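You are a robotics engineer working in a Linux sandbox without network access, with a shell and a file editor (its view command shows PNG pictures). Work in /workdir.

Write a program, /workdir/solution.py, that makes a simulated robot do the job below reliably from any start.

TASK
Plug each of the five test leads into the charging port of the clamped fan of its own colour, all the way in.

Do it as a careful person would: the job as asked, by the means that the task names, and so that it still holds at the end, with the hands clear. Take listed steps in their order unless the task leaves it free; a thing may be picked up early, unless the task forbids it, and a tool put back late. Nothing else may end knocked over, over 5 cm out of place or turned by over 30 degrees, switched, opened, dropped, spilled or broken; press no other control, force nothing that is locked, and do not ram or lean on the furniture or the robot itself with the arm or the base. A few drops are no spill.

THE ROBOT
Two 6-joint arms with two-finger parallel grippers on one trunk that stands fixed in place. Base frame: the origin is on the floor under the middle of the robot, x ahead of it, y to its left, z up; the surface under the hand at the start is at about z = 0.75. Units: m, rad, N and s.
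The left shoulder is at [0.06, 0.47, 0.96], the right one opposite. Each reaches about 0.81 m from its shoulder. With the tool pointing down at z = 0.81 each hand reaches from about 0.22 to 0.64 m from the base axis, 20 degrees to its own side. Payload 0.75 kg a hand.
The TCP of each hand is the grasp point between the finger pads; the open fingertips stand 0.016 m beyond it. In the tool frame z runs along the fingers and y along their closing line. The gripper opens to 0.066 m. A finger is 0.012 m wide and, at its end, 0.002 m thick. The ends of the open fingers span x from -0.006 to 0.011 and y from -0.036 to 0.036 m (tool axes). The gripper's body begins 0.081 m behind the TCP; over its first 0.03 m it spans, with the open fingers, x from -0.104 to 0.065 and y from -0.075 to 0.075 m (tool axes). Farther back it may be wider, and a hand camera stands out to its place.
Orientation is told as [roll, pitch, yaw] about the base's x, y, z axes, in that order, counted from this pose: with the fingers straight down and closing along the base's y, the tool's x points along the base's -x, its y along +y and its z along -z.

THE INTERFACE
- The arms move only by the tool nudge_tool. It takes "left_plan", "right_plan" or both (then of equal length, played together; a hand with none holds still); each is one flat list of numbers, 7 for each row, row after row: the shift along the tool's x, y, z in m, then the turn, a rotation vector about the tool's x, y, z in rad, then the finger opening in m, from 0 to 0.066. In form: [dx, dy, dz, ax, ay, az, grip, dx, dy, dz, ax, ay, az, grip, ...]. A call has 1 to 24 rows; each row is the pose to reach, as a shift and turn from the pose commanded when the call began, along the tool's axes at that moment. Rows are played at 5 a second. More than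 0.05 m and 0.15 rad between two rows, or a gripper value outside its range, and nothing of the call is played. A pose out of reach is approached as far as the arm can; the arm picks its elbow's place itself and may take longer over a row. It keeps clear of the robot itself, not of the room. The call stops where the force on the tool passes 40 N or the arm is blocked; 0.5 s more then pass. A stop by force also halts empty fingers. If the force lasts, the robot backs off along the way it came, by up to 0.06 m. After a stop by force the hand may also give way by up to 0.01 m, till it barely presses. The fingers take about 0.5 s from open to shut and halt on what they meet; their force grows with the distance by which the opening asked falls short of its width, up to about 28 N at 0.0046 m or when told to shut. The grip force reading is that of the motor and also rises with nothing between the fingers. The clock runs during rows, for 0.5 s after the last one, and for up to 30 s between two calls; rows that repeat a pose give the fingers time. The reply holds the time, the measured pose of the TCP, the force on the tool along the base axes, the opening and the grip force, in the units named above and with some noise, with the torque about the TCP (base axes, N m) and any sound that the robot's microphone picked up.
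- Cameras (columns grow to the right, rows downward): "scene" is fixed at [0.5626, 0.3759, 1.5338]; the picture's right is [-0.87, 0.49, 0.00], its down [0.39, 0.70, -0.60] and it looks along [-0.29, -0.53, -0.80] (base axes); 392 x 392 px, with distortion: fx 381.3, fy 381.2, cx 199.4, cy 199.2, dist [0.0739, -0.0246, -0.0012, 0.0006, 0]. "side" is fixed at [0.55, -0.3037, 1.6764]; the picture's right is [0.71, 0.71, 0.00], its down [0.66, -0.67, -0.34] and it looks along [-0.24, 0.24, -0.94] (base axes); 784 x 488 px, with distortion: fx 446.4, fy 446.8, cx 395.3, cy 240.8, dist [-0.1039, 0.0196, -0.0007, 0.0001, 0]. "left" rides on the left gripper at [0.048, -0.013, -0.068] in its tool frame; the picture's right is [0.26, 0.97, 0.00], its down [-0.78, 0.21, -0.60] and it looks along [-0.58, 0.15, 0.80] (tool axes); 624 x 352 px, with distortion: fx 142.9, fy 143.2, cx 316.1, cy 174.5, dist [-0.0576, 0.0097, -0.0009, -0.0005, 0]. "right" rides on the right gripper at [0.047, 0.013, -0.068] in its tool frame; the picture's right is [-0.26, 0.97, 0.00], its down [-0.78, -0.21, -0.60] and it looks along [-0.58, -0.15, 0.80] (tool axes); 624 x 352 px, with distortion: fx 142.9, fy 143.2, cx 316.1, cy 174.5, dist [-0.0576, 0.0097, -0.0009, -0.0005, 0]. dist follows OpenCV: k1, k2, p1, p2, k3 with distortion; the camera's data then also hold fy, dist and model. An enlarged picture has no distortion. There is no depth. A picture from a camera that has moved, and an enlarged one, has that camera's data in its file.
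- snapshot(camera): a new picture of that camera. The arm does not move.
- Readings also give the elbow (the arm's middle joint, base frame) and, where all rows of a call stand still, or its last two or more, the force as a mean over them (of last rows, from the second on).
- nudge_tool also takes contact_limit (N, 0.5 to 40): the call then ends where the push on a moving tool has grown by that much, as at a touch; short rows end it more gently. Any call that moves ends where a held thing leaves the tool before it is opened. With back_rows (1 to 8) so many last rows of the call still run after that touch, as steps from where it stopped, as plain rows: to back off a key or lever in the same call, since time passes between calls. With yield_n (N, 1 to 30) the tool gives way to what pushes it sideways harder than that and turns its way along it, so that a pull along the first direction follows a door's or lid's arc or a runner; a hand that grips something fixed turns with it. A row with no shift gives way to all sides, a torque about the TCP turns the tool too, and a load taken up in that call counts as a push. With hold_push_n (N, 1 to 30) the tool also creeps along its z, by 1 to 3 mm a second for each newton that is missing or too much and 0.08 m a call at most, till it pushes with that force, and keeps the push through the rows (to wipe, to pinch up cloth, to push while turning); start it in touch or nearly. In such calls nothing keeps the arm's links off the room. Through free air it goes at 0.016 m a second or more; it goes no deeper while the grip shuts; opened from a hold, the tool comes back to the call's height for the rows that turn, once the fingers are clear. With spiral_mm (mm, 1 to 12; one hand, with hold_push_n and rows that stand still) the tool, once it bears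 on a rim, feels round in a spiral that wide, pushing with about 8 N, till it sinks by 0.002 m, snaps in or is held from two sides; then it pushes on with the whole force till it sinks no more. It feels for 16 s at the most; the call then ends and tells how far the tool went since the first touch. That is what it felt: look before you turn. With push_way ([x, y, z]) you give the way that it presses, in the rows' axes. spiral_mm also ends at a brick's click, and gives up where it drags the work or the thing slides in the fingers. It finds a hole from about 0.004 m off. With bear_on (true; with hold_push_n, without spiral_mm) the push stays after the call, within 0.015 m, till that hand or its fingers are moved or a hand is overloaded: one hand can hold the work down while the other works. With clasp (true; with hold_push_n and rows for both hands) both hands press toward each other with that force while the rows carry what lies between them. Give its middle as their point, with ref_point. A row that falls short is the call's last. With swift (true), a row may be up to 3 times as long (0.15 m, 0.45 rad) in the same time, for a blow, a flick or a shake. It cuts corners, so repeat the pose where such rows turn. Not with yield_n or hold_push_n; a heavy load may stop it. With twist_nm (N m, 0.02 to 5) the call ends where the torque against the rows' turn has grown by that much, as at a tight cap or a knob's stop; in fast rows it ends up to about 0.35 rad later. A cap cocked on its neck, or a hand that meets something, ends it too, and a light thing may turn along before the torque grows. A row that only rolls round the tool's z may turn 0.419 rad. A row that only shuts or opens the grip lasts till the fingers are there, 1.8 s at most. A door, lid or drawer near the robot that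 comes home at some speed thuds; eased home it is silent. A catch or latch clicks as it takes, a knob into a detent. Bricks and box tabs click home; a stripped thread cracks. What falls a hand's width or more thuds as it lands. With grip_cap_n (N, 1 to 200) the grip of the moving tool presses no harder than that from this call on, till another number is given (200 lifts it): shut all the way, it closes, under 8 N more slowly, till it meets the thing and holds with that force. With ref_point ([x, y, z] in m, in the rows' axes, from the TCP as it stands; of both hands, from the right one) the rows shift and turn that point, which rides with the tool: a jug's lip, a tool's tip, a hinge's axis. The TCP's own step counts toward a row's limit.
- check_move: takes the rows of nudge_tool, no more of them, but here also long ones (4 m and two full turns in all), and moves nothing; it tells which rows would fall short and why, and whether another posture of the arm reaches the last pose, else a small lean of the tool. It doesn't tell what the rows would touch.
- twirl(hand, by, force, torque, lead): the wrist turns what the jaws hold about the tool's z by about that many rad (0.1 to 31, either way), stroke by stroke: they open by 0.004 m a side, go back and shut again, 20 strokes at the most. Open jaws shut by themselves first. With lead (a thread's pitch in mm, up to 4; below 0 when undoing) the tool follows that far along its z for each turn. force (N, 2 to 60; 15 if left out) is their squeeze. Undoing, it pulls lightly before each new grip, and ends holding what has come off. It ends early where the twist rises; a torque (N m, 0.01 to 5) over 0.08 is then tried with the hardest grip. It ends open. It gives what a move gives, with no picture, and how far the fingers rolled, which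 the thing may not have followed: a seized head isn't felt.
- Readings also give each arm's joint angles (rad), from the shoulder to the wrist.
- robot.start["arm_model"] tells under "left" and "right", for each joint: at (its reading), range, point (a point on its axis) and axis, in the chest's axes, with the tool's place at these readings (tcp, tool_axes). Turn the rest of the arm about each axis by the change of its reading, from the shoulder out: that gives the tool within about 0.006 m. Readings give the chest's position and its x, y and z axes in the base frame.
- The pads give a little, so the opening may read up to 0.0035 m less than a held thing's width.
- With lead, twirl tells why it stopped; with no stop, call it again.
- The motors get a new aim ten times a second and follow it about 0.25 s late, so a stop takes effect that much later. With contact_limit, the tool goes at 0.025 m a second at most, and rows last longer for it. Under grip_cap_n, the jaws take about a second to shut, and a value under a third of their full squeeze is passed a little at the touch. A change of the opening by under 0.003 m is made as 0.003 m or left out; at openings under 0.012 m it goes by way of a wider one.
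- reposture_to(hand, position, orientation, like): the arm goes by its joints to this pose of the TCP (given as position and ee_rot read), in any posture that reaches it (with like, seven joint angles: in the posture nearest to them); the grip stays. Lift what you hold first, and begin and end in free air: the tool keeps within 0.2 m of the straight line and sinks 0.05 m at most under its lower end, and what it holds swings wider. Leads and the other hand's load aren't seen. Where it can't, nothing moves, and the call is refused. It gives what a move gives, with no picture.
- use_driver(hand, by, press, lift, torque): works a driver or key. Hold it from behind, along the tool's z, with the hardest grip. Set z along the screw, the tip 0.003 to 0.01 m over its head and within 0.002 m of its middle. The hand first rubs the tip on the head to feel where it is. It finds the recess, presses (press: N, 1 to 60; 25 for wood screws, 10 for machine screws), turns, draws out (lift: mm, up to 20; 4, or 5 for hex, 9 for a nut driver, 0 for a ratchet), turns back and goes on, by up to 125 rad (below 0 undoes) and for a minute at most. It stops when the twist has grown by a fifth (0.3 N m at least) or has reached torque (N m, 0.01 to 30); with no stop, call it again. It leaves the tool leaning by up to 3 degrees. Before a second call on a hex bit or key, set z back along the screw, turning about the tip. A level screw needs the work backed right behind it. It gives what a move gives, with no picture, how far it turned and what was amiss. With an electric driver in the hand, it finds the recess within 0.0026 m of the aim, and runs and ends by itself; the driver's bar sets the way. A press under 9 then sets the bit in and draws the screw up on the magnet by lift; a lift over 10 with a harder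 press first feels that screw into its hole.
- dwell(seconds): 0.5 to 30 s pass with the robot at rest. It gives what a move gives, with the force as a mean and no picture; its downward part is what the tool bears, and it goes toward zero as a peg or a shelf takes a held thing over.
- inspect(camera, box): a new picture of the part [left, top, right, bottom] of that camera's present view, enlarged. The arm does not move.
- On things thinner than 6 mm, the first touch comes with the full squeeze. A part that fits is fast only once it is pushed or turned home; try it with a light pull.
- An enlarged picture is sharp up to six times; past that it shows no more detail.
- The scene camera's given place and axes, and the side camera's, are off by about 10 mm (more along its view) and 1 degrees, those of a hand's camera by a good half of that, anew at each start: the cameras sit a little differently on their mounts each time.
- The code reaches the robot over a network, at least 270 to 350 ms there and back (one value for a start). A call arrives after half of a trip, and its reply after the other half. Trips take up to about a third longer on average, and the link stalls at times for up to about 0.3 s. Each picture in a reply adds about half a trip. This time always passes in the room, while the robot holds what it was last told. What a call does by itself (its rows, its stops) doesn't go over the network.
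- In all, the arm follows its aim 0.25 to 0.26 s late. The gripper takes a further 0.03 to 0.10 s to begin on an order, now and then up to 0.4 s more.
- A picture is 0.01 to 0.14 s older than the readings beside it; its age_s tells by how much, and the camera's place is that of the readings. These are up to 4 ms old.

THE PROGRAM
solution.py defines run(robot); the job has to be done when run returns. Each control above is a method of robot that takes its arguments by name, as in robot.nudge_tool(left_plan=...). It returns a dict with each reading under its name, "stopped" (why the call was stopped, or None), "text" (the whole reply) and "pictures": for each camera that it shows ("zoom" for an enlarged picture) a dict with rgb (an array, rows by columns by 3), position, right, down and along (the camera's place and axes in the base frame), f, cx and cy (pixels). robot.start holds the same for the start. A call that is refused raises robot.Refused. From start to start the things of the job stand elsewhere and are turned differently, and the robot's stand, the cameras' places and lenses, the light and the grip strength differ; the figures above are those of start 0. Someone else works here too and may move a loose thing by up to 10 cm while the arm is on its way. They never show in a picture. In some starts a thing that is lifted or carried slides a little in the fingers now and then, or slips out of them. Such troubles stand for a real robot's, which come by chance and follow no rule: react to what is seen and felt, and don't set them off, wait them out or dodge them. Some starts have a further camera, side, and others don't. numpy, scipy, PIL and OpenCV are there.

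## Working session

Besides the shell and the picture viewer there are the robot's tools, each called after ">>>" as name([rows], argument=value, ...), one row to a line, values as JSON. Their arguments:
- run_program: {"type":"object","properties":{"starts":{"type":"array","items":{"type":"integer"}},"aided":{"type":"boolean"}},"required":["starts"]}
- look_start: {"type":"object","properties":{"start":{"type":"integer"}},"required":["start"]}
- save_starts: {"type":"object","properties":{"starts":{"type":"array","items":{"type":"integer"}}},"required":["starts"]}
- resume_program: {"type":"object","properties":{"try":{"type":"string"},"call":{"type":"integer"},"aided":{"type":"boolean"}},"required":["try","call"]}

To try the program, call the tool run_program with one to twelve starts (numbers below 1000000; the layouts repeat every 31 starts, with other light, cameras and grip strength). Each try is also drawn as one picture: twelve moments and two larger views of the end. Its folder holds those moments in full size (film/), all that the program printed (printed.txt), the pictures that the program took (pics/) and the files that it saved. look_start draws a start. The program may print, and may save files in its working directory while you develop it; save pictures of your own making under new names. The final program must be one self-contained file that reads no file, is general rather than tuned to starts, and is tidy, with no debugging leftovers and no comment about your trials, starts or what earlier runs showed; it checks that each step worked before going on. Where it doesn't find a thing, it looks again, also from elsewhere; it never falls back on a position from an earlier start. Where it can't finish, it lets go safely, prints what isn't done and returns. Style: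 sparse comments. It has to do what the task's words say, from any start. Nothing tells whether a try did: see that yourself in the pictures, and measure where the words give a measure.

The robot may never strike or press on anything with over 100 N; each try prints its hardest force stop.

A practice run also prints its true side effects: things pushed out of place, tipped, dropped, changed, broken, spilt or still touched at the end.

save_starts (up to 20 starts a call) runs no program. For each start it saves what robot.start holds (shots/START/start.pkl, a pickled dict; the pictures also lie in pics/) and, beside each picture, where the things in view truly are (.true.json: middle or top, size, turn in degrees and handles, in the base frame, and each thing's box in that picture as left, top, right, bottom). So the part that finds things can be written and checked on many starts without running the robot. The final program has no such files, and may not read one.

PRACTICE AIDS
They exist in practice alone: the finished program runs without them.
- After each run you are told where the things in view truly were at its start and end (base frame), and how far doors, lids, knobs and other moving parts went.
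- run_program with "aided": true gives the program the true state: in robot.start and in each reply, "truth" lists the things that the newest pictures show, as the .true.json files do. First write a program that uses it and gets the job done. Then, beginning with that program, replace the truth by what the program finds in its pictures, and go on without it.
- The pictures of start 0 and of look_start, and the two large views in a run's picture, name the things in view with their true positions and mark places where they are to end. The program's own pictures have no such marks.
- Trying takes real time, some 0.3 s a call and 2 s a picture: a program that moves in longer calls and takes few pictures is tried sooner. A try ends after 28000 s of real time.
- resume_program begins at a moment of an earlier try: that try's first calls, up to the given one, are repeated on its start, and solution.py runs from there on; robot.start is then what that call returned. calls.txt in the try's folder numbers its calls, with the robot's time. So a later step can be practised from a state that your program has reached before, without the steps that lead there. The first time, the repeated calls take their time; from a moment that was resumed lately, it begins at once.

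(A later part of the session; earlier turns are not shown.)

>>> run_program(starts=[796,797,798,799,800,801,802], aided=false)

```text
start 796: the program ran to its end; ended at 505 s after 319 calls; force stops 0; side effects: none; picture: runs/068_start796/film.png
truly, at the start (base frame, m): black test lead middle [0.411, 0.232, 0.753]; black plug middle [0.429, 0.211, 0.754], turned -89.0 degrees; pink test lead middle [0.401, 0.152, 0.753]; pink plug middle [0.398, 0.129, 0.754], turned -89.0 degrees; white test lead middle [0.398, 0.055, 0.753]; white plug middle [0.384, 0.018, 0.754], turned -90.0 degrees; blue test lead middle [0.412, -0.029, 0.753]; blue plug middle [0.434, -0.067, 0.754], turned -95.0 degrees; yellow test lead middle [0.402, -0.106, 0.753]; yellow plug middle [0.401, -0.148, 0.754], turned -97.0 degrees
truly, at the end (base frame, m): black test lead middle [0.42, 0.184, 0.788]; black plug middle [0.441, 0.13, 0.817], turned -90.0 degrees; pink test lead middle [0.43, 0.2, 0.783]; pink plug middle [0.441, 0.21, 0.817], turned -90.0 degrees; white test lead middle [0.421, 0.025, 0.788]; white plug middle [0.441, -0.03, 0.817], turned -90.0 degrees; blue test lead middle [0.419, -0.056, 0.786]; blue plug middle [0.441, -0.11, 0.817], turned -90.0 degrees; yellow test lead middle [0.44, -0.01, 0.774]; yellow plug middle [0.441, 0.05, 0.817], turned -90.0 degrees
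All five leads are plugged in.

start 797: the program ran to its end; ended at 510 s after 323 calls; force stops 0; side effects: none; picture: runs/068_start797/film.png
truly, at the start (base frame, m): black test lead middle [0.353, 0.24, 0.753]; black plug middle [0.348, 0.216, 0.754], turned -96.0 degrees; pink test lead middle [0.347, 0.151, 0.753]; pink plug middle [0.325, 0.12, 0.754], turned -97.0 degrees; white test lead middle [0.351, 0.077, 0.753]; white plug middle [0.345, 0.06, 0.754], turned -83.0 degrees; blue test lead middle [0.352, -0.005, 0.753]; blue plug middle [0.348, -0.027, 0.754], turned -88.0 degrees; yellow test lead middle [0.351, -0.107, 0.753]; yellow plug middle [0.348, -0.143, 0.754], turned -87.0 degrees
truly, at the end (base frame, m): black test lead middle [0.371, 0.183, 0.789]; black plug middle [0.391, 0.13, 0.817], turned -90.0 degrees; pink test lead middle [0.382, 0.201, 0.784]; pink plug middle [0.391, 0.21, 0.817], turned -90.0 degrees; white test lead middle [0.371, 0.024, 0.789]; white plug middle [0.391, -0.03, 0.817], turned -90.0 degrees; blue test lead middle [0.371, -0.056, 0.791]; blue plug middle [0.391, -0.11, 0.817], turned -90.0 degrees; yellow test lead middle [0.39, -0.009, 0.775]; yellow plug middle [0.391, 0.05, 0.817], turned -90.0 degrees
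All five leads are plugged in.

start 798: the program ran to its end; ended at 483 s after 319 calls; force stops 0; side effects: none; picture: runs/068_start798/film.png
truly, at the start (base frame, m): black test lead middle [0.401, 0.161, 0.753]; black plug middle [0.396, 0.126, 0.754], turned -83.0 degrees; pink test lead middle [0.399, 0.098, 0.753]; pink plug middle [0.388, 0.069, 0.754], turned -92.0 degrees; white test lead middle [0.414, 0.021, 0.753]; white plug middle [0.439, -0.006, 0.754], turned -95.0 degrees; blue test lead middle [0.398, -0.048, 0.753]; blue plug middle [0.376, -0.067, 0.754], turned -92.0 degrees; yellow test lead middle [0.396, -0.159, 0.753]; yellow plug middle [0.375, -0.199, 0.754], turned -87.0 degrees
truly, at the end (base frame, m): black test lead middle [0.421, 0.134, 0.79]; black plug middle [0.441, 0.08, 0.817], turned -90.0 degrees; pink test lead middle [0.43, 0.15, 0.784]; pink plug middle [0.441, 0.16, 0.817], turned -90.0 degrees; white test lead middle [0.42, -0.023, 0.788]; white plug middle [0.441, -0.08, 0.817], turned -90.0 degrees; blue test lead middle [0.422, -0.102, 0.792]; blue plug middle [0.441, -0.16, 0.817], turned -90.0 degrees; yellow test lead middle [0.439, -0.061, 0.776]; yellow plug middle [0.441, 0.0, 0.817], turned -90.0 degrees
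All five leads are plugged in.

start 799: the program ran to its end; ended at 485 s after 319 calls; force stops 0; side effects: none; picture: runs/068_start799/film.png
truly, at the start (base frame, m): black test lead middle [0.361, 0.247, 0.753]; black plug middle [0.373, 0.23, 0.754], turned -93.0 degrees; pink test lead middle [0.346, 0.154, 0.753]; pink plug middle [0.322, 0.135, 0.754], turned -83.0 degrees; white test lead middle [0.362, 0.066, 0.753]; white plug middle [0.385, 0.037, 0.754], turned -95.0 degrees; blue test lead middle [0.362, -0.026, 0.753]; blue plug middle [0.384, -0.061, 0.754], turned -95.0 degrees; yellow test lead middle [0.355, -0.109, 0.753]; yellow plug middle [0.363, -0.145, 0.754], turned -89.0 degrees
truly, at the end (base frame, m): black test lead middle [0.369, 0.185, 0.785]; black plug middle [0.391, 0.13, 0.817], turned -90.0 degrees; pink test lead middle [0.385, 0.196, 0.783]; pink plug middle [0.391, 0.21, 0.817], turned -90.0 degrees; white test lead middle [0.369, 0.024, 0.784]; white plug middle [0.391, -0.03, 0.817], turned -90.0 degrees; blue test lead middle [0.369, -0.056, 0.786]; blue plug middle [0.391, -0.11, 0.817], turned -90.0 degrees; yellow test lead middle [0.39, -0.009, 0.773]; yellow plug middle [0.391, 0.05, 0.817], turned -90.0 degrees
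All five leads are plugged in.

start 800: the program ran to its end; ended at 512 s after 323 calls; force stops 0; side effects: none; picture: runs/068_start800/film.png
truly, at the start (base frame, m): black test lead middle [0.4, 0.09, 0.753]; black plug middle [0.388, 0.066, 0.754], turned -96.0 degrees; pink test lead middle [0.4, -0.008, 0.753]; pink plug middle [0.395, -0.038, 0.754], turned -87.0 degrees; white test lead middle [0.4, -0.082, 0.753]; white plug middle [0.392, -0.111, 0.754], turned -92.0 degrees; blue test lead middle [0.397, -0.173, 0.753]; blue plug middle [0.38, -0.206, 0.754], turned -84.0 degrees; yellow test lead middle [0.403, -0.258, 0.753]; yellow plug middle [0.405, -0.295, 0.754], turned -90.0 degrees
truly, at the end (base frame, m): black test lead middle [0.421, 0.034, 0.79]; black plug middle [0.441, -0.02, 0.817], turned -90.0 degrees; pink test lead middle [0.43, 0.05, 0.784]; pink plug middle [0.441, 0.06, 0.817], turned -90.0 degrees; white test lead middle [0.421, -0.126, 0.788]; white plug middle [0.441, -0.18, 0.817], turned -90.0 degrees; blue test lead middle [0.421, -0.202, 0.791]; blue plug middle [0.441, -0.26, 0.817], turned -90.0 degrees; yellow test lead middle [0.44, -0.16, 0.774]; yellow plug middle [0.441, -0.1, 0.817], turned -90.0 degrees
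All five leads are plugged in.

start 801: the program ran to its end; ended at 478 s after 321 calls; force stops 0; side effects: none; picture: runs/068_start801/film.png
truly, at the start (base frame, m): black test lead middle [0.416, 0.236, 0.753]; black plug middle [0.441, 0.218, 0.754], turned -87.0 degrees; pink test lead middle [0.398, 0.161, 0.753]; pink plug middle [0.377, 0.139, 0.754], turned -95.0 degrees; white test lead middle [0.411, 0.057, 0.753]; white plug middle [0.433, 0.034, 0.754], turned -82.0 degrees; blue test lead middle [0.407, -0.007, 0.753]; blue plug middle [0.419, -0.034, 0.754], turned -98.0 degrees; yellow test lead middle [0.407, -0.088, 0.753]; yellow plug middle [0.418, -0.108, 0.754], turned -88.0 degrees
truly, at the end (base frame, m): black test lead middle [0.419, 0.185, 0.787]; black plug middle [0.441, 0.13, 0.817], turned -90.0 degrees; pink test lead middle [0.431, 0.201, 0.783]; pink plug middle [0.441, 0.21, 0.817], turned -90.0 degrees; white test lead middle [0.419, 0.024, 0.785]; white plug middle [0.441, -0.03, 0.817], turned -90.0 degrees; blue test lead middle [0.42, -0.057, 0.787]; blue plug middle [0.441, -0.11, 0.817], turned -90.0 degrees; yellow test lead middle [0.441, -0.009, 0.773]; yellow plug middle [0.441, 0.05, 0.817], turned -90.0 degrees
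All five leads are plugged in.

start 802: the program ran to its end; ended at 485 s after 320 calls; force stops 0; side effects: none; picture: runs/068_start802/film.png
truly, at the start (base frame, m): black test lead middle [0.356, 0.239, 0.753]; black plug middle [0.361, 0.224, 0.754], turned -85.0 degrees; pink test lead middle [0.353, 0.144, 0.753]; pink plug middle [0.355, 0.115, 0.754], turned -90.0 degrees; white test lead middle [0.356, 0.07, 0.753]; white plug middle [0.366, 0.042, 0.754], turned -95.0 degrees; blue test lead middle [0.355, -0.011, 0.753]; blue plug middle [0.361, -0.037, 0.754], turned -93.0 degrees; yellow test lead middle [0.352, -0.097, 0.753]; yellow plug middle [0.351, -0.132, 0.754], turned -97.0 degrees
truly, at the end (base frame, m): black test lead middle [0.371, 0.183, 0.789]; black plug middle [0.391, 0.13, 0.817], turned -90.0 degrees; pink test lead middle [0.38, 0.201, 0.783]; pink plug middle [0.391, 0.21, 0.817], turned -90.0 degrees; white test lead middle [0.37, 0.023, 0.787]; white plug middle [0.391, -0.03, 0.817], turned -90.0 degrees; blue test lead middle [0.371, -0.058, 0.789]; blue plug middle [0.391, -0.11, 0.817], turned -90.0 degrees; yellow test lead middle [0.391, -0.009, 0.775]; yellow plug middle [0.391, 0.05, 0.817], turned -90.0 degrees
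All five leads are plugged in.
```

View /workdir/v/end795.png

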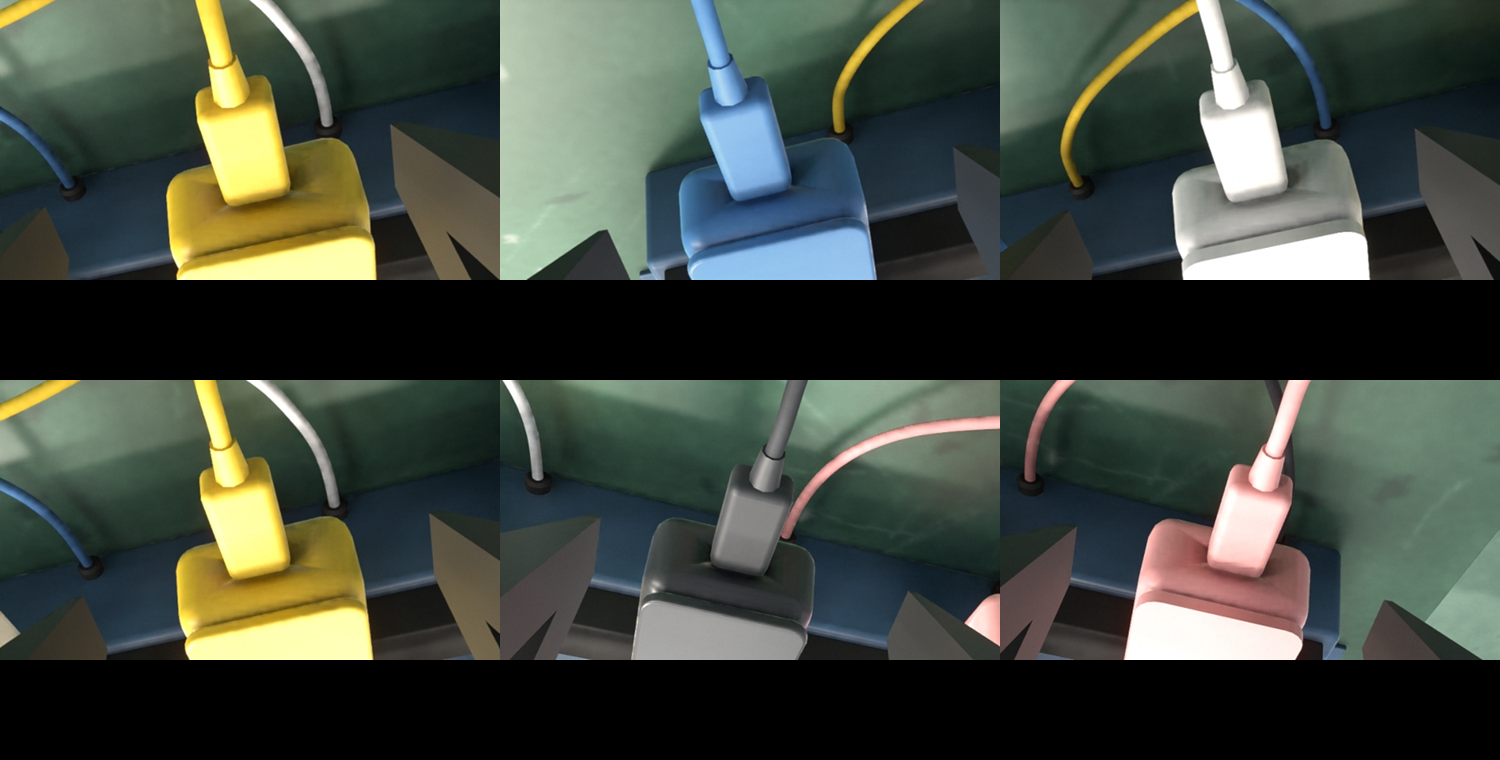

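```bash
cd /workdir; cmp solution.py runs/068_start802/solution.py && echo same; grep -ci "left the tool\|thud" runs/068_*/calls.txt; head -5 runs/068_start802/calls.txt; grep -n "open(\|truth\|pickle\|import " solution.py; grep -n "#" solution.py | head -60
```

```text
same
runs/068_start796/calls.txt:0
runs/068_start797/calls.txt:0
runs/068_start798/calls.txt:0
runs/068_start799/calls.txt:0
runs/068_start800/calls.txt:0
runs/068_start801/calls.txt:0
runs/068_start802/calls.txt:0
1 2.3 s nudge_tool
2 5.1 s nudge_tool
3 6.5 s nudge_tool
4 7.9 s nudge_tool
5 8.2 s inspect
5:import contextlib
6:import copy
7:import itertools
8:import re
10:import cv2
11:import numpy as np
12:from scipy.optimize import linear_sum_assignment
13:from scipy.spatial.transform import Rotation
18:# The robot. Stiffness (N m per rad) and play (rad) are given for each joint that moves.
30:# Where to aim at a port, push after push, in mm to the left of and above its middle.
33:# Sizes of the equipment.
46:# The redness and blueness of the mat and the fingers; each colour's lowest and highest redness, blueness, brightness.
56:# ---------------------------------------------------------------- geometry
210:# ---------------------------------------------------------------- arms
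400:# ---------------------------------------------------------------- fingers
452:# ---------------------------------------------------------------- ports
569:# ---------------------------------------------------------------- plugs
570:# A plug's frame lies in the middle of its metal end, x pointing out of it, z across its flat side.
754:# ---------------------------------------------------------------- colours and overviews
911:# ---------------------------------------------------------------- handling
1020:    # Calibration
1087:    # Looking for plugs
1137:    # Moving plugs
1213:    # Plugging in
1279:# ---------------------------------------------------------------- the job
1326:    # Finding plugs
1362:    # Planning
1424:    # Doing
```

```bash
cd /workdir; cat dev/t_seq.py; python3 dev/t_seq.py 066_; python3 dev/t_seq.py 067_; python3 dev/t_seq.py 068_
```

```text
import sys,glob,itertools
for d in sorted(sum((glob.glob(f'runs/{r}*') for r in sys.argv[1:]),[])):
    calls=[l.split()[3] for l in open(d+'/calls.txt') if len(l.split())>3]
    print(d[5:], ''.join(f"{len(list(g))}" if k=='nudge_tool' else '.'*len(list(g)) for k,g in itertools.groupby(calls[40:])), open(d+'/printed.txt').read().strip().replace('\n','|'))
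066_start753 .2...2.2.2.2.2.2.8.9.2.2.8.1.21.2.2.8.1.21.3.8.9.2.2.8.1.20.2.2.8.2.19.3.2.9.2.21.2.2.2.3.2.1 All five leads are plugged in.
066_start754 2.2...2.2.2.2.2.2.8.9.2.2.9.1.21.2.2.8.1.20.3.8.9.2.2.8.1.21.2.2.8.1.19.3.2.8.2.21.2.2.2.3.2.1 All five leads are plugged in.
066_start755 .2...2.2.2.2.2.2.8.9.2.2.8.1.21.2.2.8.1.20.3.9.9.2.2.8.1.21.2.2.8.1.20.3.2.8.2.20.2.2.2.3.2.1 All five leads are plugged in.
066_start756 1.2...2.2.2.2.2.2.8.9.2.2.8.1.21.2.2.8.1.21.2.9.9.3.2.8.1.20.2.2.8.1.21.3.2.8.2.20.2.2.2.3.2.1 All five leads are plugged in.
066_start757 2.2...2.2.2.2.1.2.8.9.2.2.8.1.19.3.2.1.2.3.2.8.1.21.3.8.9.2.2.2.2.8.1.20.2.2.8.1.20.3.2.8.2.25.2.2.2.3.2.1 All five leads are plugged in.
066_start758 2.2....2.2.2.2.2.2.2.2.3.3.2.8.1.21.2.2.8.1.21.3.8.10.2.2.8.1.22.2.2.8.1.20.3.2.8.2.21.2.2.2.2.3.1 All five leads are plugged in.
066_start759 1.2...2.2.2.2.2.2.8.9.2.2.8.1.15.21.2.2.8.1.19.3.8.11.3.2.8.1.21.2.2.9.1.18.3.2.8.2.19.2.2.2.3.2.1 All five leads are plugged in.
066_start772 2.2....2.2.2.2.2.2.8.9.2.2.8.1.20.2.2.8.1.21.3.9.9.2.2.8.1.21.2.2.10.1.20.3.2.9.2.21.2.2.2.2.3.1 All five leads are plugged in.
066_start773 1.2....2.2.2.2.2.2.2.2.3.3.8.9.2.2.8.1.20.2.2.8.1.22.2.8.10.2.2.8.1.13.22.3.2.3.2.9.1.23.3.2.8.2.21.2.2.2.2.3.1 All five leads are plugged in.
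066_start774 2.2....2.2.2.2.2.2.2.8.1.21.2.2.8.1.21.2.8.9.3.2.2.8.1.21.2.2.9.2.20.3.2.8.2.21.2.2.2.2.3.1 All five leads are plugged in.
066_start775 .2....2.2.2.2.2.2.9.9.2.2.8.1.20.2.2.8.1.21.2.8.9.3.2.8.1.23.3.2.8.1.21.3.2.8.2.21.2.2.2.2.3.1 All five leads are plugged in.
066_start776 2.2....2.2.2.2.2.2.8.10.2.2.10.1.20.2.2.8.1.20.2.8.9.3.2.8.1.21.2.2.8.2.18.3.2.8.4.19.2.2.2.2.3.1 All five leads are plugged in.
067_start777 .2...2.2.2.2.2.2.9.9.2.2.8.1.21.2.2.8.1.20.3.8.9.2.2.8.1.22.2.2.8.2.20.3.2.9.2.21.2.2.2.3.2.1 All five leads are plugged in.
067_start778 2.2..2.2.2.2.2.2.8.9.2.2.9.1.20.2.2.8.1.20.3.8.11.3.2.8.1.22.2.2.9.2.20.3.2.8.2.21.2.2.2.3.2.1 All five leads are plugged in.
067_start779 1.2...2.2.2.2.2.2.8.9.2.2.8.1.19.2.2.9.1.20.3.8.9.2.2.10.1.21.2.2.8.2.20.3.2.8.2.21.2.2.2.3.2.1 All five leads are plugged in.
067_start780 1.2...2.2.2.2.2.2.9.9.2.2.8.1.20.2.2.8.1.21.3.1.8.9.2.2.8.1.21.2.2.8.1.20.3.2.8.2.25.2.2.2.3.2.1 All five leads are plugged in.
067_start781 2.2...2.2.2.2.1.2.8.9.2.2.8.1.21.2.2.8.1.19.3.8.9.2.2.9.1.19.2.2.8.1.21.3.2.8.2.22.2.2.2.3.2.1 All five leads are plugged in.
067_start782 1.2.2...2.2.2.2.2.2.2...2.2.2.2.2.2.2.8.1.21.2.2.8.1.19.2.8.9.3.2.8.1.21.2.2.9.2.22.3.2.8.2.21.2.2.2.2.3.1 All five leads are plugged in.
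067_start783 2.2...2.2.2.2.2.2.8.9.2.2.8.1.20.2.2.9.1.22.3.8.9.2.2.8.1.24.2.2.10.1.22.3.2.9.2.23.2.2.2.3.2.1 All five leads are plugged in.
067_start791 1.2...2.2.2.2.2.2.9.9.2.2.8.1.20.2.2.8.1.20.2.8.9.3.2.8.1.22.3.2.9.1.20.3.2.8.2.20.2.2.2.2.3.1 All five leads are plugged in.
067_start792 1.2...2.2.2.2.2.2.8.9.2.2.8.1.20.2.2.8.1.20.3.8.9.2.2.8.1.20.2.2.8.2.20.3.2.8.2.20.2.2.2.3.2.1 All five leads are plugged in.
067_start793 1.1.1.1.1.2...2.2.2.2.2.2.9.9.2.2.1.9.1.21.2.2.8.1.20.3.8.9.2.2.9.1.19.2.2.8.2.20.3.2.8.2.20.2.2.2.3.2.1 All five leads are plugged in.
067_start794 .2...2.2.2.2.2.2.8.9.2.2.8.1.21.2.2.8.1.22.3.9.9.2.2.8.1.20.2.2.9.1.22.3.2.8.2.20.2.2.2.3.2.1 All five leads are plugged in.
067_start795 2.2...2.2.2.2.2.2.8.9.2.2.8.1.21.2.2.8.1.21.3.9.10.2.2.8.1.23.2.2.8.2.21.3.2.8.2.20.2.2.2.3.2.1 All five leads are plugged in.
068_start796 2.2...2.2.2.2.2.2.8.9.2.2.8.1.19.2.2.8.1.20.3.8.9.2.2.8.1.21.2.2.8.1.19.3.2.8.2.23.2.2.2.3.2.1 All five leads are plugged in.
068_start797 1.2...2.2.2.2.1.2.8.9.2.2.8.1.20.2.2.8.1.19.3.9.9.2.2.2.2.2.8.1.18.2.2.8.1.18.3.2.9.2.22.2.2.2.3.2.1 All five leads are plugged in.
068_start798 2.2...2.2.2.2.2.2.8.9.2.2.8.1.20.2.2.8.1.21.3.8.9.2.2.9.1.20.2.2.9.1.19.3.2.8.2.20.2.2.2.3.2.1 All five leads are plugged in.
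068_start799 2.1...2.2.2.2.2.2.8.9.2.2.8.1.20.3.2.8.1.21.2.2.8.2.23.2.8.9.2.2.9.1.20.2.2.8.1.19.2.2.2.3.2.1 All five leads are plugged in.
068_start800 2.2....2.2.2.2.2.2.8.9.2.2.8.1.20.2.2.8.1.20.2.8.9.3.2.8.1.22.3.2.8.1.21.3.2.9.2.20.2.2.2.2.3.1 All five leads are plugged in.
068_start801 2.2..2.2.2.2.2.2.8.9.2.2.8.1.20.2.2.9.1.20.3.1.8.9.2.2.8.1.20.2.2.9.1.20.3.2.8.2.21.2.2.2.3.2.1 All five leads are plugged in.
068_start802 2.2...2.2.2.2.1.2.8.9.2.2.8.1.20.3.2.8.1.22.3.8.9.2.2.8.1.20.2.2.8.2.19.3.2.8.2.21.2.2.2.3.2.1 All five leads are plugged in.
```

```bash
cd /workdir; sed -n 1085,1563p solution.py
```

```text
        self.sight_port(index)

    # Looking for plugs

    def scan(self, y, filled):
        arm = self.arm
        arm.grip = OPEN
        self.travel(self.local(self.within_reach(self.world(pose(attitude(-0.25), (-0.055, y, 0.09))), 0.955)))
        view = arm.look(apply(arm.camera(), (0, -0.62, 1)), 1.8)
        return TableMap(view, self.local(arm.camera(view)), arm.mount, filled)

    def look_at(self, plug, grip, distance=0.03):
        arm = self.arm
        arm.grip = 0.05
        self.travel(backed(plug @ grip, distance))
        view = arm.look(apply(self.world(plug), PLUG_MIDDLE), 6)
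        return view, self.local(arm.camera(view))

    def measure_lying(self, plug, grip, colour, least):
        """A close look at a loose plug: its exact pose, or None if less than this share of it is seen."""
        for distance in (0.03, 0.055):
            view, camera = self.look_at(plug, grip, distance)
            found, share = plug_on_table(view, camera, self.arm.mount, plug, colour)
            if share > least:
                return found
        return None

    def measure_seated(self, index, grip, colour):
        """A close look at the plug in a port: its pose and how far it is from home, or None."""
        home = self.local(self.survey.port(index)) @ pose(position=TIP[0] * X)
        for distance in (0.03, 0.05):
            view, camera = self.look_at(home, grip, distance)
            found, share = plug_in_port(view, camera, self.arm.mount, home, colour)
            if share > 0.5:
                error = difference(home, found)
                return found, max(-error[0], 0.012 * abs(error[4]), 0.03 * abs(error[5]))
        return None

    def measure_held(self):
        arm = self.arm
        if arm.width < 0.0095:
            raise Trouble("the plug slipped out")
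        view = arm.look(apply(arm.tool @ self.held, PLUG_MIDDLE + 0.002 * X), 6)
        held, share = plug_in_hand(view, arm.mount, self.held, self.colour)
        if share > 0.35:
            self.held = held
            shares = body_colours(view, inverse(arm.mount) @ held)
            other = max(("white", *TINTED), key=shares.get)
            if shares[other] > 0.5 and shares[self.colour] < 0.1 and (other, self.colour) != ("white", "black"):
                self.colour = other
                raise Trouble(f"the {other} plug was taken for it")

    # Moving plugs

    def advance(self, target, point, way, gaps, tolerance):
        """Leads the tool along a line, by way of these distances from the target. True if its point arrives on line.

        The tolerance widens if the last step has to be repeated, as it does when something holds the point aside."""
        arm = self.arm
        for gap, give in zip(gaps + gaps[-1:] * 5, [1] * len(gaps) + [1.4, 1.7, 2, 2, 2]):
            if not arm.steer(moved(target, -gap * way)) or arm.short:
                raise Trouble("the hand was stopped")
            error = apply(arm.tool, point) - apply(target, point)
            along = error @ way
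            aside = (error - along * way) / [give, give, np.sqrt(give)]
            if gap == gaps[-1] and norm(aside) < tolerance and along > -gap - 0.0015 * give:
                return True
        return False

    def grasp(self, plug, grip, colour):
        """Shuts the fingers on a plug; higher up if a cord lies beside it."""
        arm, target = self.arm, self.world(plug @ grip)
        gaps = np.array([0.014, 0.011, 0.007, 0.0035, 0.001]) + 0.004 * abs(plug[2, 1])
        arm.grip = 0.02
        arm.go(backed(target, 0.017), pace=0.008)
        self.advance(target, FINGERTIP, target[:3, 2], list(gaps), 0.0012)
        for again in (True, False):
            arm.set_grip(0.0)
            gap = (apply(arm.tool, FINGERTIP) - apply(target, FINGERTIP)) @ self.world(plug)[:3, :3]
            if 0.0102 < arm.width < 0.0126:
                self.held, self.colour = inverse(grip) @ pose(position=-gap * [1, 0, 1]), colour
                return
            if arm.width < 0.0102 or not again:
                break
            arm.set_grip(0.02)
            arm.go(moved(target, 0.014 * Z), pace=0.005)
            self.advance(target, FINGERTIP, -Z, [0.011, 0.007, 0.0035], 0.0012)
        self.let_go()
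        raise Trouble("the fingers did not close on the plug")

    def pick(self, plug, grip, colour):
        self.grasp(plug, grip, colour)
        self.carry(moved(plug, np.array([min(-0.003, -0.015 - plug[0, 3]), 0, 0.02])))
        self.measure_held()

    def plug(self):
        return self.local(self.arm.tool @ self.held)

    def carry(self, *plugs):
        stops = [self.within_reach(self.world(plug @ inverse(self.held)), REACH + 0.005) for plug in plugs]
        if not self.arm.go(*stops, pace=0.012, rest=1):
            raise Trouble("the plug slipped out" if self.arm.width < 0.0095 else "the hand was stopped while carrying")

    def bring(self, goal, filled):
        """Carries the held plug to the goal, around the plugs that are already in."""
        (x, y, z), end = self.plug()[:3, 3], goal[1, 3]
        ports = [port_pose(index)[1, 3] for index in filled]
        passed = [port for port in ports if min(y, end) - 0.04 < port < max(y, end) + 0.04]
        if passed:
            last = end if goal[2, 3] < -0.01 else np.clip(end, min(passed) - 0.04, max(passed) + 0.04)
            stops = [(-0.05, y, z), (-0.05, y, 0.02), (-0.05, last, 0.02)]
        else:
            stops = [(min(x, -0.03), y, max(z, goal[2, 3]))]
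        self.carry(*[pose(position=stop) for stop in stops], goal)

    def let_go(self):
        arm = self.arm
        arm.relax()
        arm.set_grip(RELEASE)
        self.held = None
        arm.go(self.within_reach(backed(arm.tool, 0.032)), pace=0.008, rest=1)

    def lay_down(self, spot, filled):
        self.bring(moved(spot, 0.03 * Z), filled)
        self.carry(moved(spot, 0.012 * Z))
        self.advance(self.world(spot @ inverse(self.held)), FINGERTIP, -Z, [0.008, 0.004, 0.0015], 0.005)
        self.let_go()

    # Plugging in

    def from_port(self, index):
        """The shift and turn of the held plug's end from a port's mouth."""
        return difference(np.eye(4), inverse(self.survey.port(index)) @ self.arm.tool @ self.held)

    def lead_in(self, index, offset):
        """Brings the held plug's end to a port's mouth. True if it arrives on line."""
        port = self.survey.port(index)
        target = port @ pose(position=offset + MOUTH * X) @ inverse(self.held)
        return self.advance(target, self.held[:3, 3], port[:3, 0], [0.014, 0.01, 0.007, 0.004, 0.002, 0.0], 0.0009)

    def press(self, index, offset):
        """Pushes harder step by step, for as long as the plug keeps on line. True if it snaps home.

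        Once the plug is inside, the port guides it and the arm follows. An early snap gets one more step."""
        arm, port, push, progress = self.arm, self.survey.port(index), 0.0, 0.0
        arm.sounds = ""
        error = self.from_port(index)[:3] - offset
        while push < 32:
            snapped = "snap" in arm.sounds
            if progress < 0.001:
                push += 2.5
                arm.add_push(self.held[:3, 3], port[:3, 0], 2.5)
            line, slack = offset + arm.drift(push), 0.001 * (error[0] > ENTERED)
            step = np.r_[error[0] + 0.0006, np.clip(error[1:], -slack, slack) * [1, 0]]
            free = arm.steer(port @ pose(position=line + step) @ inverse(self.held))
            before, error = error, self.from_port(index)[:3] - line
            progress = error[0] - before[0]
            jammed = push > 9 and error[0] < min(ENTERED, 0.00018 * push - 0.0006)
            astray = norm(error[1:] / [1.4, 1]) > 0.0016 + 1.2 * slack or error[0] > TIP[0] + 0.0035
            home = snapped or "snap" in arm.sounds and error[0] > TIP[0] + 0.001
            if home or jammed or astray or not free or arm.width < 0.0095:
                break
        arm.relax()
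        return "snap" in arm.sounds

    def withdraw(self, index):
        """Draws the held plug straight out of a port."""
        port = self.survey.port(index)
        self.advance(port @ pose(position=-0.014 * X) @ inverse(self.held), self.held[:3, 3], -port[:3, 0],
                     [0.012, 0.008, 0.004, 0.0], 0.003)

    def insert(self, index):
        """Plugs the held plug in and lets go. True if it was heard to snap home, False if it only seems home."""
        inside = False
        for y, z in AIMS:
            error = self.from_port(index)
            inside = not inside and error[0] > ENTERED and norm(error[1:3]) < 0.002 and norm(error[3:]) < 0.1
            if inside:
                snapped = self.press(index, error[:3] * [0, 0.5, 0.5])
            else:
                if error[0] > -0.008:
                    self.withdraw(index)
                self.measure_held()
                tool, offset = port_pose(index, TIP[0]) @ inverse(self.held), np.array([0, y, z]) / 1000
                if room(tool, solids(())) < 0.001 or self.stretch(tool) > UTMOST_REACH or tool[2, 2] > -0.7:
                    raise Trouble("the plug sits badly in the fingers")
                snapped = self.lead_in(index, offset) and self.press(index, offset)
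            if snapped or inside and self.from_port(index)[0] > TIP[0] - 0.001:
                self.let_go()
                return snapped
        self.withdraw(index)
        raise Trouble("the plug did not go in")


# ---------------------------------------------------------------- the job

def side_of(plug):
    return apply(plug, PLUG_MIDDLE)[1]


def excess(value, scale):
    return (max(value, 0.0) / scale) ** 2


class Job:
    def __init__(self, robot):
        self.troubles = (Trouble, robot.Refused, ValueError, cv2.error)
        self.hands = [Hand(robot, side) for side in ("left", "right")]
        self.active = None
        self.ports, self.anchors, self.lying = {}, {}, {}
        self.latched, self.seated = set(), set()
        self.misses = {colour: [] for colour in COLOURS}
        self.failures = dict.fromkeys(COLOURS, 0)

    def use(self, hand):
        if self.active not in (None, hand):
            self.active.park()
        self.active = hand
        return hand

    def prepare(self):
        for hand in self.hands:
            hand.park()
        tables = []
        for hand in self.hands:
            self.use(hand).find_fingers()
            self.ports = {colour: index for index, colour in enumerate(hand.find_fixture())}
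            tables.append(hand.scan(0.1 * hand.arm.sign, ()))
        cords = sum(table.cords() for table in tables)
        self.anchors = {colour: grommet(index) for colour, index in zip(COLOURS, linear_sum_assignment(-cords)[1])}
        self.note(tables)

    def waiting(self):
        return [colour for colour in self.ports if colour not in self.seated]

    def filled(self):
        return [self.ports[colour] for colour in self.seated]

    def home(self, colour):
        return port_pose(self.ports[colour], TIP[0])

    # Finding plugs

    def sightings(self, tables):
        """The likeliest place of each plug that is still to be found, as (score, pose)."""
        best = {}
        for table in tables:
            for score, colour, plug in table.plugs(self.waiting()):
                score -= 0.3 * sum(norm((plug - miss)[:2, 3]) < 0.015 for miss in self.misses[colour])
                tethered = norm(apply(plug, PLUG_MIDDLE) - self.anchors[colour]) < CORD + 0.02
                if tethered and colour not in self.lying and score > best.get(colour, (0.45,))[0]:
                    best[colour] = (score, plug)
        return best

    def note(self, tables):
        for colour, (score, plug) in self.sightings(tables).items():
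            if score > 0.65:
                self.lying[colour] = plug

    def search(self, colour, y):
        """Looks for a plug from several places, and last of all in its port."""
        self.lying.pop(colour, None)
        anchor, tables, score = self.anchors[colour][1], [], 0.0
        for y in (y, anchor - 0.04 * np.sign(y - anchor), anchor - 0.12, anchor + 0.1):
            station = pose(attitude(PITCH), (0, y, 0))
            hand = min(self.hands, key=lambda hand: max(hand.stretch(station), 0.95) + 1e-3 * (hand is not self.active))
            tables.append(self.use(hand).scan(y, self.filled()))
            score, plug = self.sightings(tables).get(colour, (0.0, None))
            if score > 0.8:
                break
        if score:
            self.lying[colour] = plug
            return
        self.misses[colour] = []
        if not self.confirm(colour):
            raise Trouble("the plug was not found")

    # Planning

    def overhang(self, colour, y):
        """How much this lead, once plugged in, hinders picking up a plug that lies at y."""
        port, anchor = side_of(self.home(colour)), self.anchors[colour][1]
        toward = np.sign(port - anchor)
        under = min(0.06 + (port - y) * toward, max((y - anchor) * toward - 0.015, 0.06 - abs(y - port)))
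        return min(excess(under, 0.015), 6.0)

    def spot_cost(self, colour, y, places, done):
        """How bad it is to lay a plug at y, with the loose plugs at `places` and the leads in `done` plugged in."""
        anchor = self.anchors[colour][1]
        cost = sum(self.overhang(other, y) for other in done) + 2 * ((y - anchor) * (places[colour] - anchor) < 0)
        cost += excess(abs(y - anchor) - 0.09, 0.03) + excess(abs(y) - 0.23, 0.01)
        cost += sum(excess(0.035 - abs(y - place), 0.01) for other, place in places.items() if other != colour)
        return cost + sum(excess(0.022 - abs(y - anchor[1]), 0.025 if other in done else 0.01)
                          for other, anchor in self.anchors.items())

    def rehearse(self, order):
        """The cost of plugging in this order, and its steps; a plug that a lead would cover is moved aside first."""
        places = {colour: side_of(self.lying[colour]) for colour in order}
        cost, steps, done = 0.0, [], list(self.seated)
        for colour in order:
            port = side_of(self.home(colour))
            beyond = port + np.sign(port - self.anchors[colour][1]) * np.array([0.043, 0.052, 0.063])
            for other in order[order.index(colour) + 1:]:
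                effort, y = min((1 + self.overhang(colour, y) + self.spot_cost(other, y, places, done), y)
                                for y in beyond)
                hindrance = self.overhang(colour, places[other])
                cost += min(effort, hindrance)
                if effort + self.failures[other] < hindrance:
                    places[other] = y
                    steps.append((other, y))
            start = places.pop(colour)
            cost += 0.1 * sum(min(start, port) < side_of(self.home(other)) < max(start, port) for other in done)
            swept = sorted((start, port, self.anchors[colour][1]))
            cost += sum(swept[0] < place < swept[2] for place in places.values())
            steps.append((colour, None))
            done.append(colour)
        return cost, steps

    def choose(self, plugs, steepest, hands=None):
        """The hand and grip that suit a plug at all these places, or None."""
        options = [(*hand.best_grip(plugs, self.filled(), steepest), hand) for hand in hands or self.hands]
        _, grip, hand = min(options, key=lambda option: option[0] + 0.01 * (option[2] is not self.active))
        return None if grip is None else (hand, grip)

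    def graspable(self, plug):
        """The pose to grip a plug by: its own if a hand can, or else a rolled one that the fingers will turn it to."""
        options = []
        for hand, roll in itertools.product(self.hands, (0, 0.25, -0.25, 0.4, -0.4)):
            rolled = moved(plug @ pose(turn(roll * X)), 0.004 * abs(roll) * Z)
            options.append((hand.best_grip([rolled], self.filled(), -0.75)[0] + 3 * abs(roll), rolled))
        return min(options, key=lambda option: option[0])[1]

    def free_spots(self, colour, near):
        """Places to lay a plug, best first."""
        places = {other: side_of(plug) for other, plug in self.lying.items() if other in self.waiting()}
        places[colour] = self.anchors[colour][1]
        costs = [(self.spot_cost(colour, y, places, self.seated) + 10 * abs(y - near), y) for y in span(0.24, 0.008)]
        return [lying_at(SPOT_X, y) for _, y in sorted(costs)[:30]]

    # Doing

    def take(self, colour, goal, steepest):
        """Looks closely at a plug and picks it up for the goal. None if it lay elsewhere and the plan needs redoing."""
        guess = self.lying[colour]
        hand, grip = self.choose([guess, goal], steepest)
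        if goal[2, 3] > LYING:
            self.use(hand).preview(self.ports[colour], grip)
        plug = self.use(hand).measure_lying(guess, grip, colour, max(0.25, 0.45 - 0.1 * self.failures[colour]))
        if plug is None:
            self.misses[colour].append(guess)
            self.search(colour, side_of(guess))
            return None
        poses = [levelled(plug, share) for share in (1, 0.6, 0.3)[self.failures[colour] // 2 % 3:]]
        suitable = (T for T in poses if self.choose([T, goal], steepest))
        plug = self.lying[colour] = self.graspable(next(suitable, poses[-1]))
        choice = self.choose([plug, goal], steepest, [hand])
        change = choice and difference(guess @ grip, plug @ choice[1])
        if choice is None or norm(change[:3]) > 0.016 or norm(change[3:]) > 0.4:
            return None
        del self.lying[colour]
        self.misses[colour] = []
        hand.pick(plug, choice[1], colour)
        return hand

    def fetch(self, colour, goal, steepest):
        """Like take; but a plug that neither hand can bring to the goal is first laid where one can."""
        plug = self.lying[colour] = self.graspable(self.lying[colour])
        if self.choose([plug, goal], steepest):
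            return self.take(colour, goal, steepest)
        for spot in self.free_spots(colour, side_of(plug)):
            if self.choose([spot, goal], steepest) and self.choose([plug, spot], -0.75):
                return self.move(colour, spot)
        self.misses[colour].append(self.lying.pop(colour))
        raise Trouble("the plug is out of reach")

    def move(self, colour, spot):
        hand = self.fetch(colour, spot, -0.75)
        if hand:
            hand.lay_down(spot, self.filled())
            self.search(colour, side_of(spot))

    def plug_in(self, colour):
        hand = self.fetch(colour, self.home(colour), -0.65)
        if hand:
            hand.bring(port_pose(self.ports[colour], -0.018), self.filled())
            self.insert(hand, colour)
            if not self.confirm(colour):
                raise Trouble("the plug did not stay in")

    def insert(self, hand, colour):
        self.latched.discard(colour)
        if hand.insert(self.ports[colour]):
            self.latched.add(colour)

    def confirm(self, colour):
        """Looks whether a plug is straight and all the way in; pushes it anew if not, or if it never snapped."""
        self.seated.discard(colour)
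        index, home = self.ports[colour], [self.home(colour)]
        for regrips in range(4):
            others = [hand for hand in self.hands if hand is not self.active]
            choice = regrips > 0 and self.choose(home, -0.65, others) or self.choose(home, -0.65)
            if choice is None:
                raise Trouble("the port is out of reach")
            hand, grip = choice
            found = self.use(hand).measure_seated(index, grip, colour)
            if found is None:
                break
            plug, shortfall = found
            if shortfall < 0.002 and colour in self.latched or shortfall < 0.001 and regrips > 1:
                self.latched.add(colour)
                self.seated.add(colour)
                return True
            if regrips < 3:
                hand.grasp(plug, grip, colour)
                self.insert(hand, colour)
        self.latched.discard(colour)
        return False

    def set_down(self):
        """Frees the hand after a trouble: a plug that is still held is laid on the table."""
        hand = self.active
        if hand is None or hand.held is None:
            return
        with contextlib.suppress(*self.troubles):
            if hand.arm.width > 0.0095:
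                spots = [spot for spot in self.free_spots(hand.colour, side_of(hand.plug()))
                         if hand.stretch(spot @ inverse(hand.held)) < REACH]
                if spots:
                    hand.lay_down(spots[0], self.filled())
        if hand.held is not None:
            hand.let_go()

    def attempt(self, colour, action, *arguments):
        try:
            action(colour, *arguments)
        except self.troubles as trouble:
            print(f"{colour} lead: {trouble}")
            self.failures[colour] += 1
            self.set_down()

    def step(self):
        """Does the next thing. False if there is nothing left to try."""
        hopeful = [colour for colour in self.waiting() if self.failures[colour] < 9]
        lost = [colour for colour in hopeful if colour not in self.lying]
        known = [colour for colour in hopeful if colour in self.lying]
        if lost and (not known or self.failures[lost[0]] < 5):
            self.attempt(lost[0], self.search, self.anchors[lost[0]][1] - 0.03)
        elif known:
            steps = min(map(self.rehearse, itertools.permutations(known)), key=lambda plan: plan[0])[1]
            colour, y = steps[0]
            if y is None:
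                self.attempt(colour, self.plug_in)
            else:
                self.attempt(colour, self.move, lying_at(SPOT_X, y))
        return bool(hopeful)

    def work(self):
        self.prepare()
        for _ in range(90):
            if not self.step():
                before = len(self.seated)
                for colour in sorted(self.seated, key=self.ports.get, reverse=self.active.arm.sign > 0):
                    self.attempt(colour, self.confirm)
                if len(self.seated) == before:
                    return


def run(robot):
    job = Job(robot)
    try:
        job.work()
    except job.troubles as trouble:
        print("Stopped:", trouble)
    finally:
        job.set_down()
        if job.active:
            job.active.park()
    missing = [colour for colour in COLOURS if colour not in job.seated]
    print("Not plugged in: " + ", ".join(missing) if missing else "All five leads are plugged in.")
```

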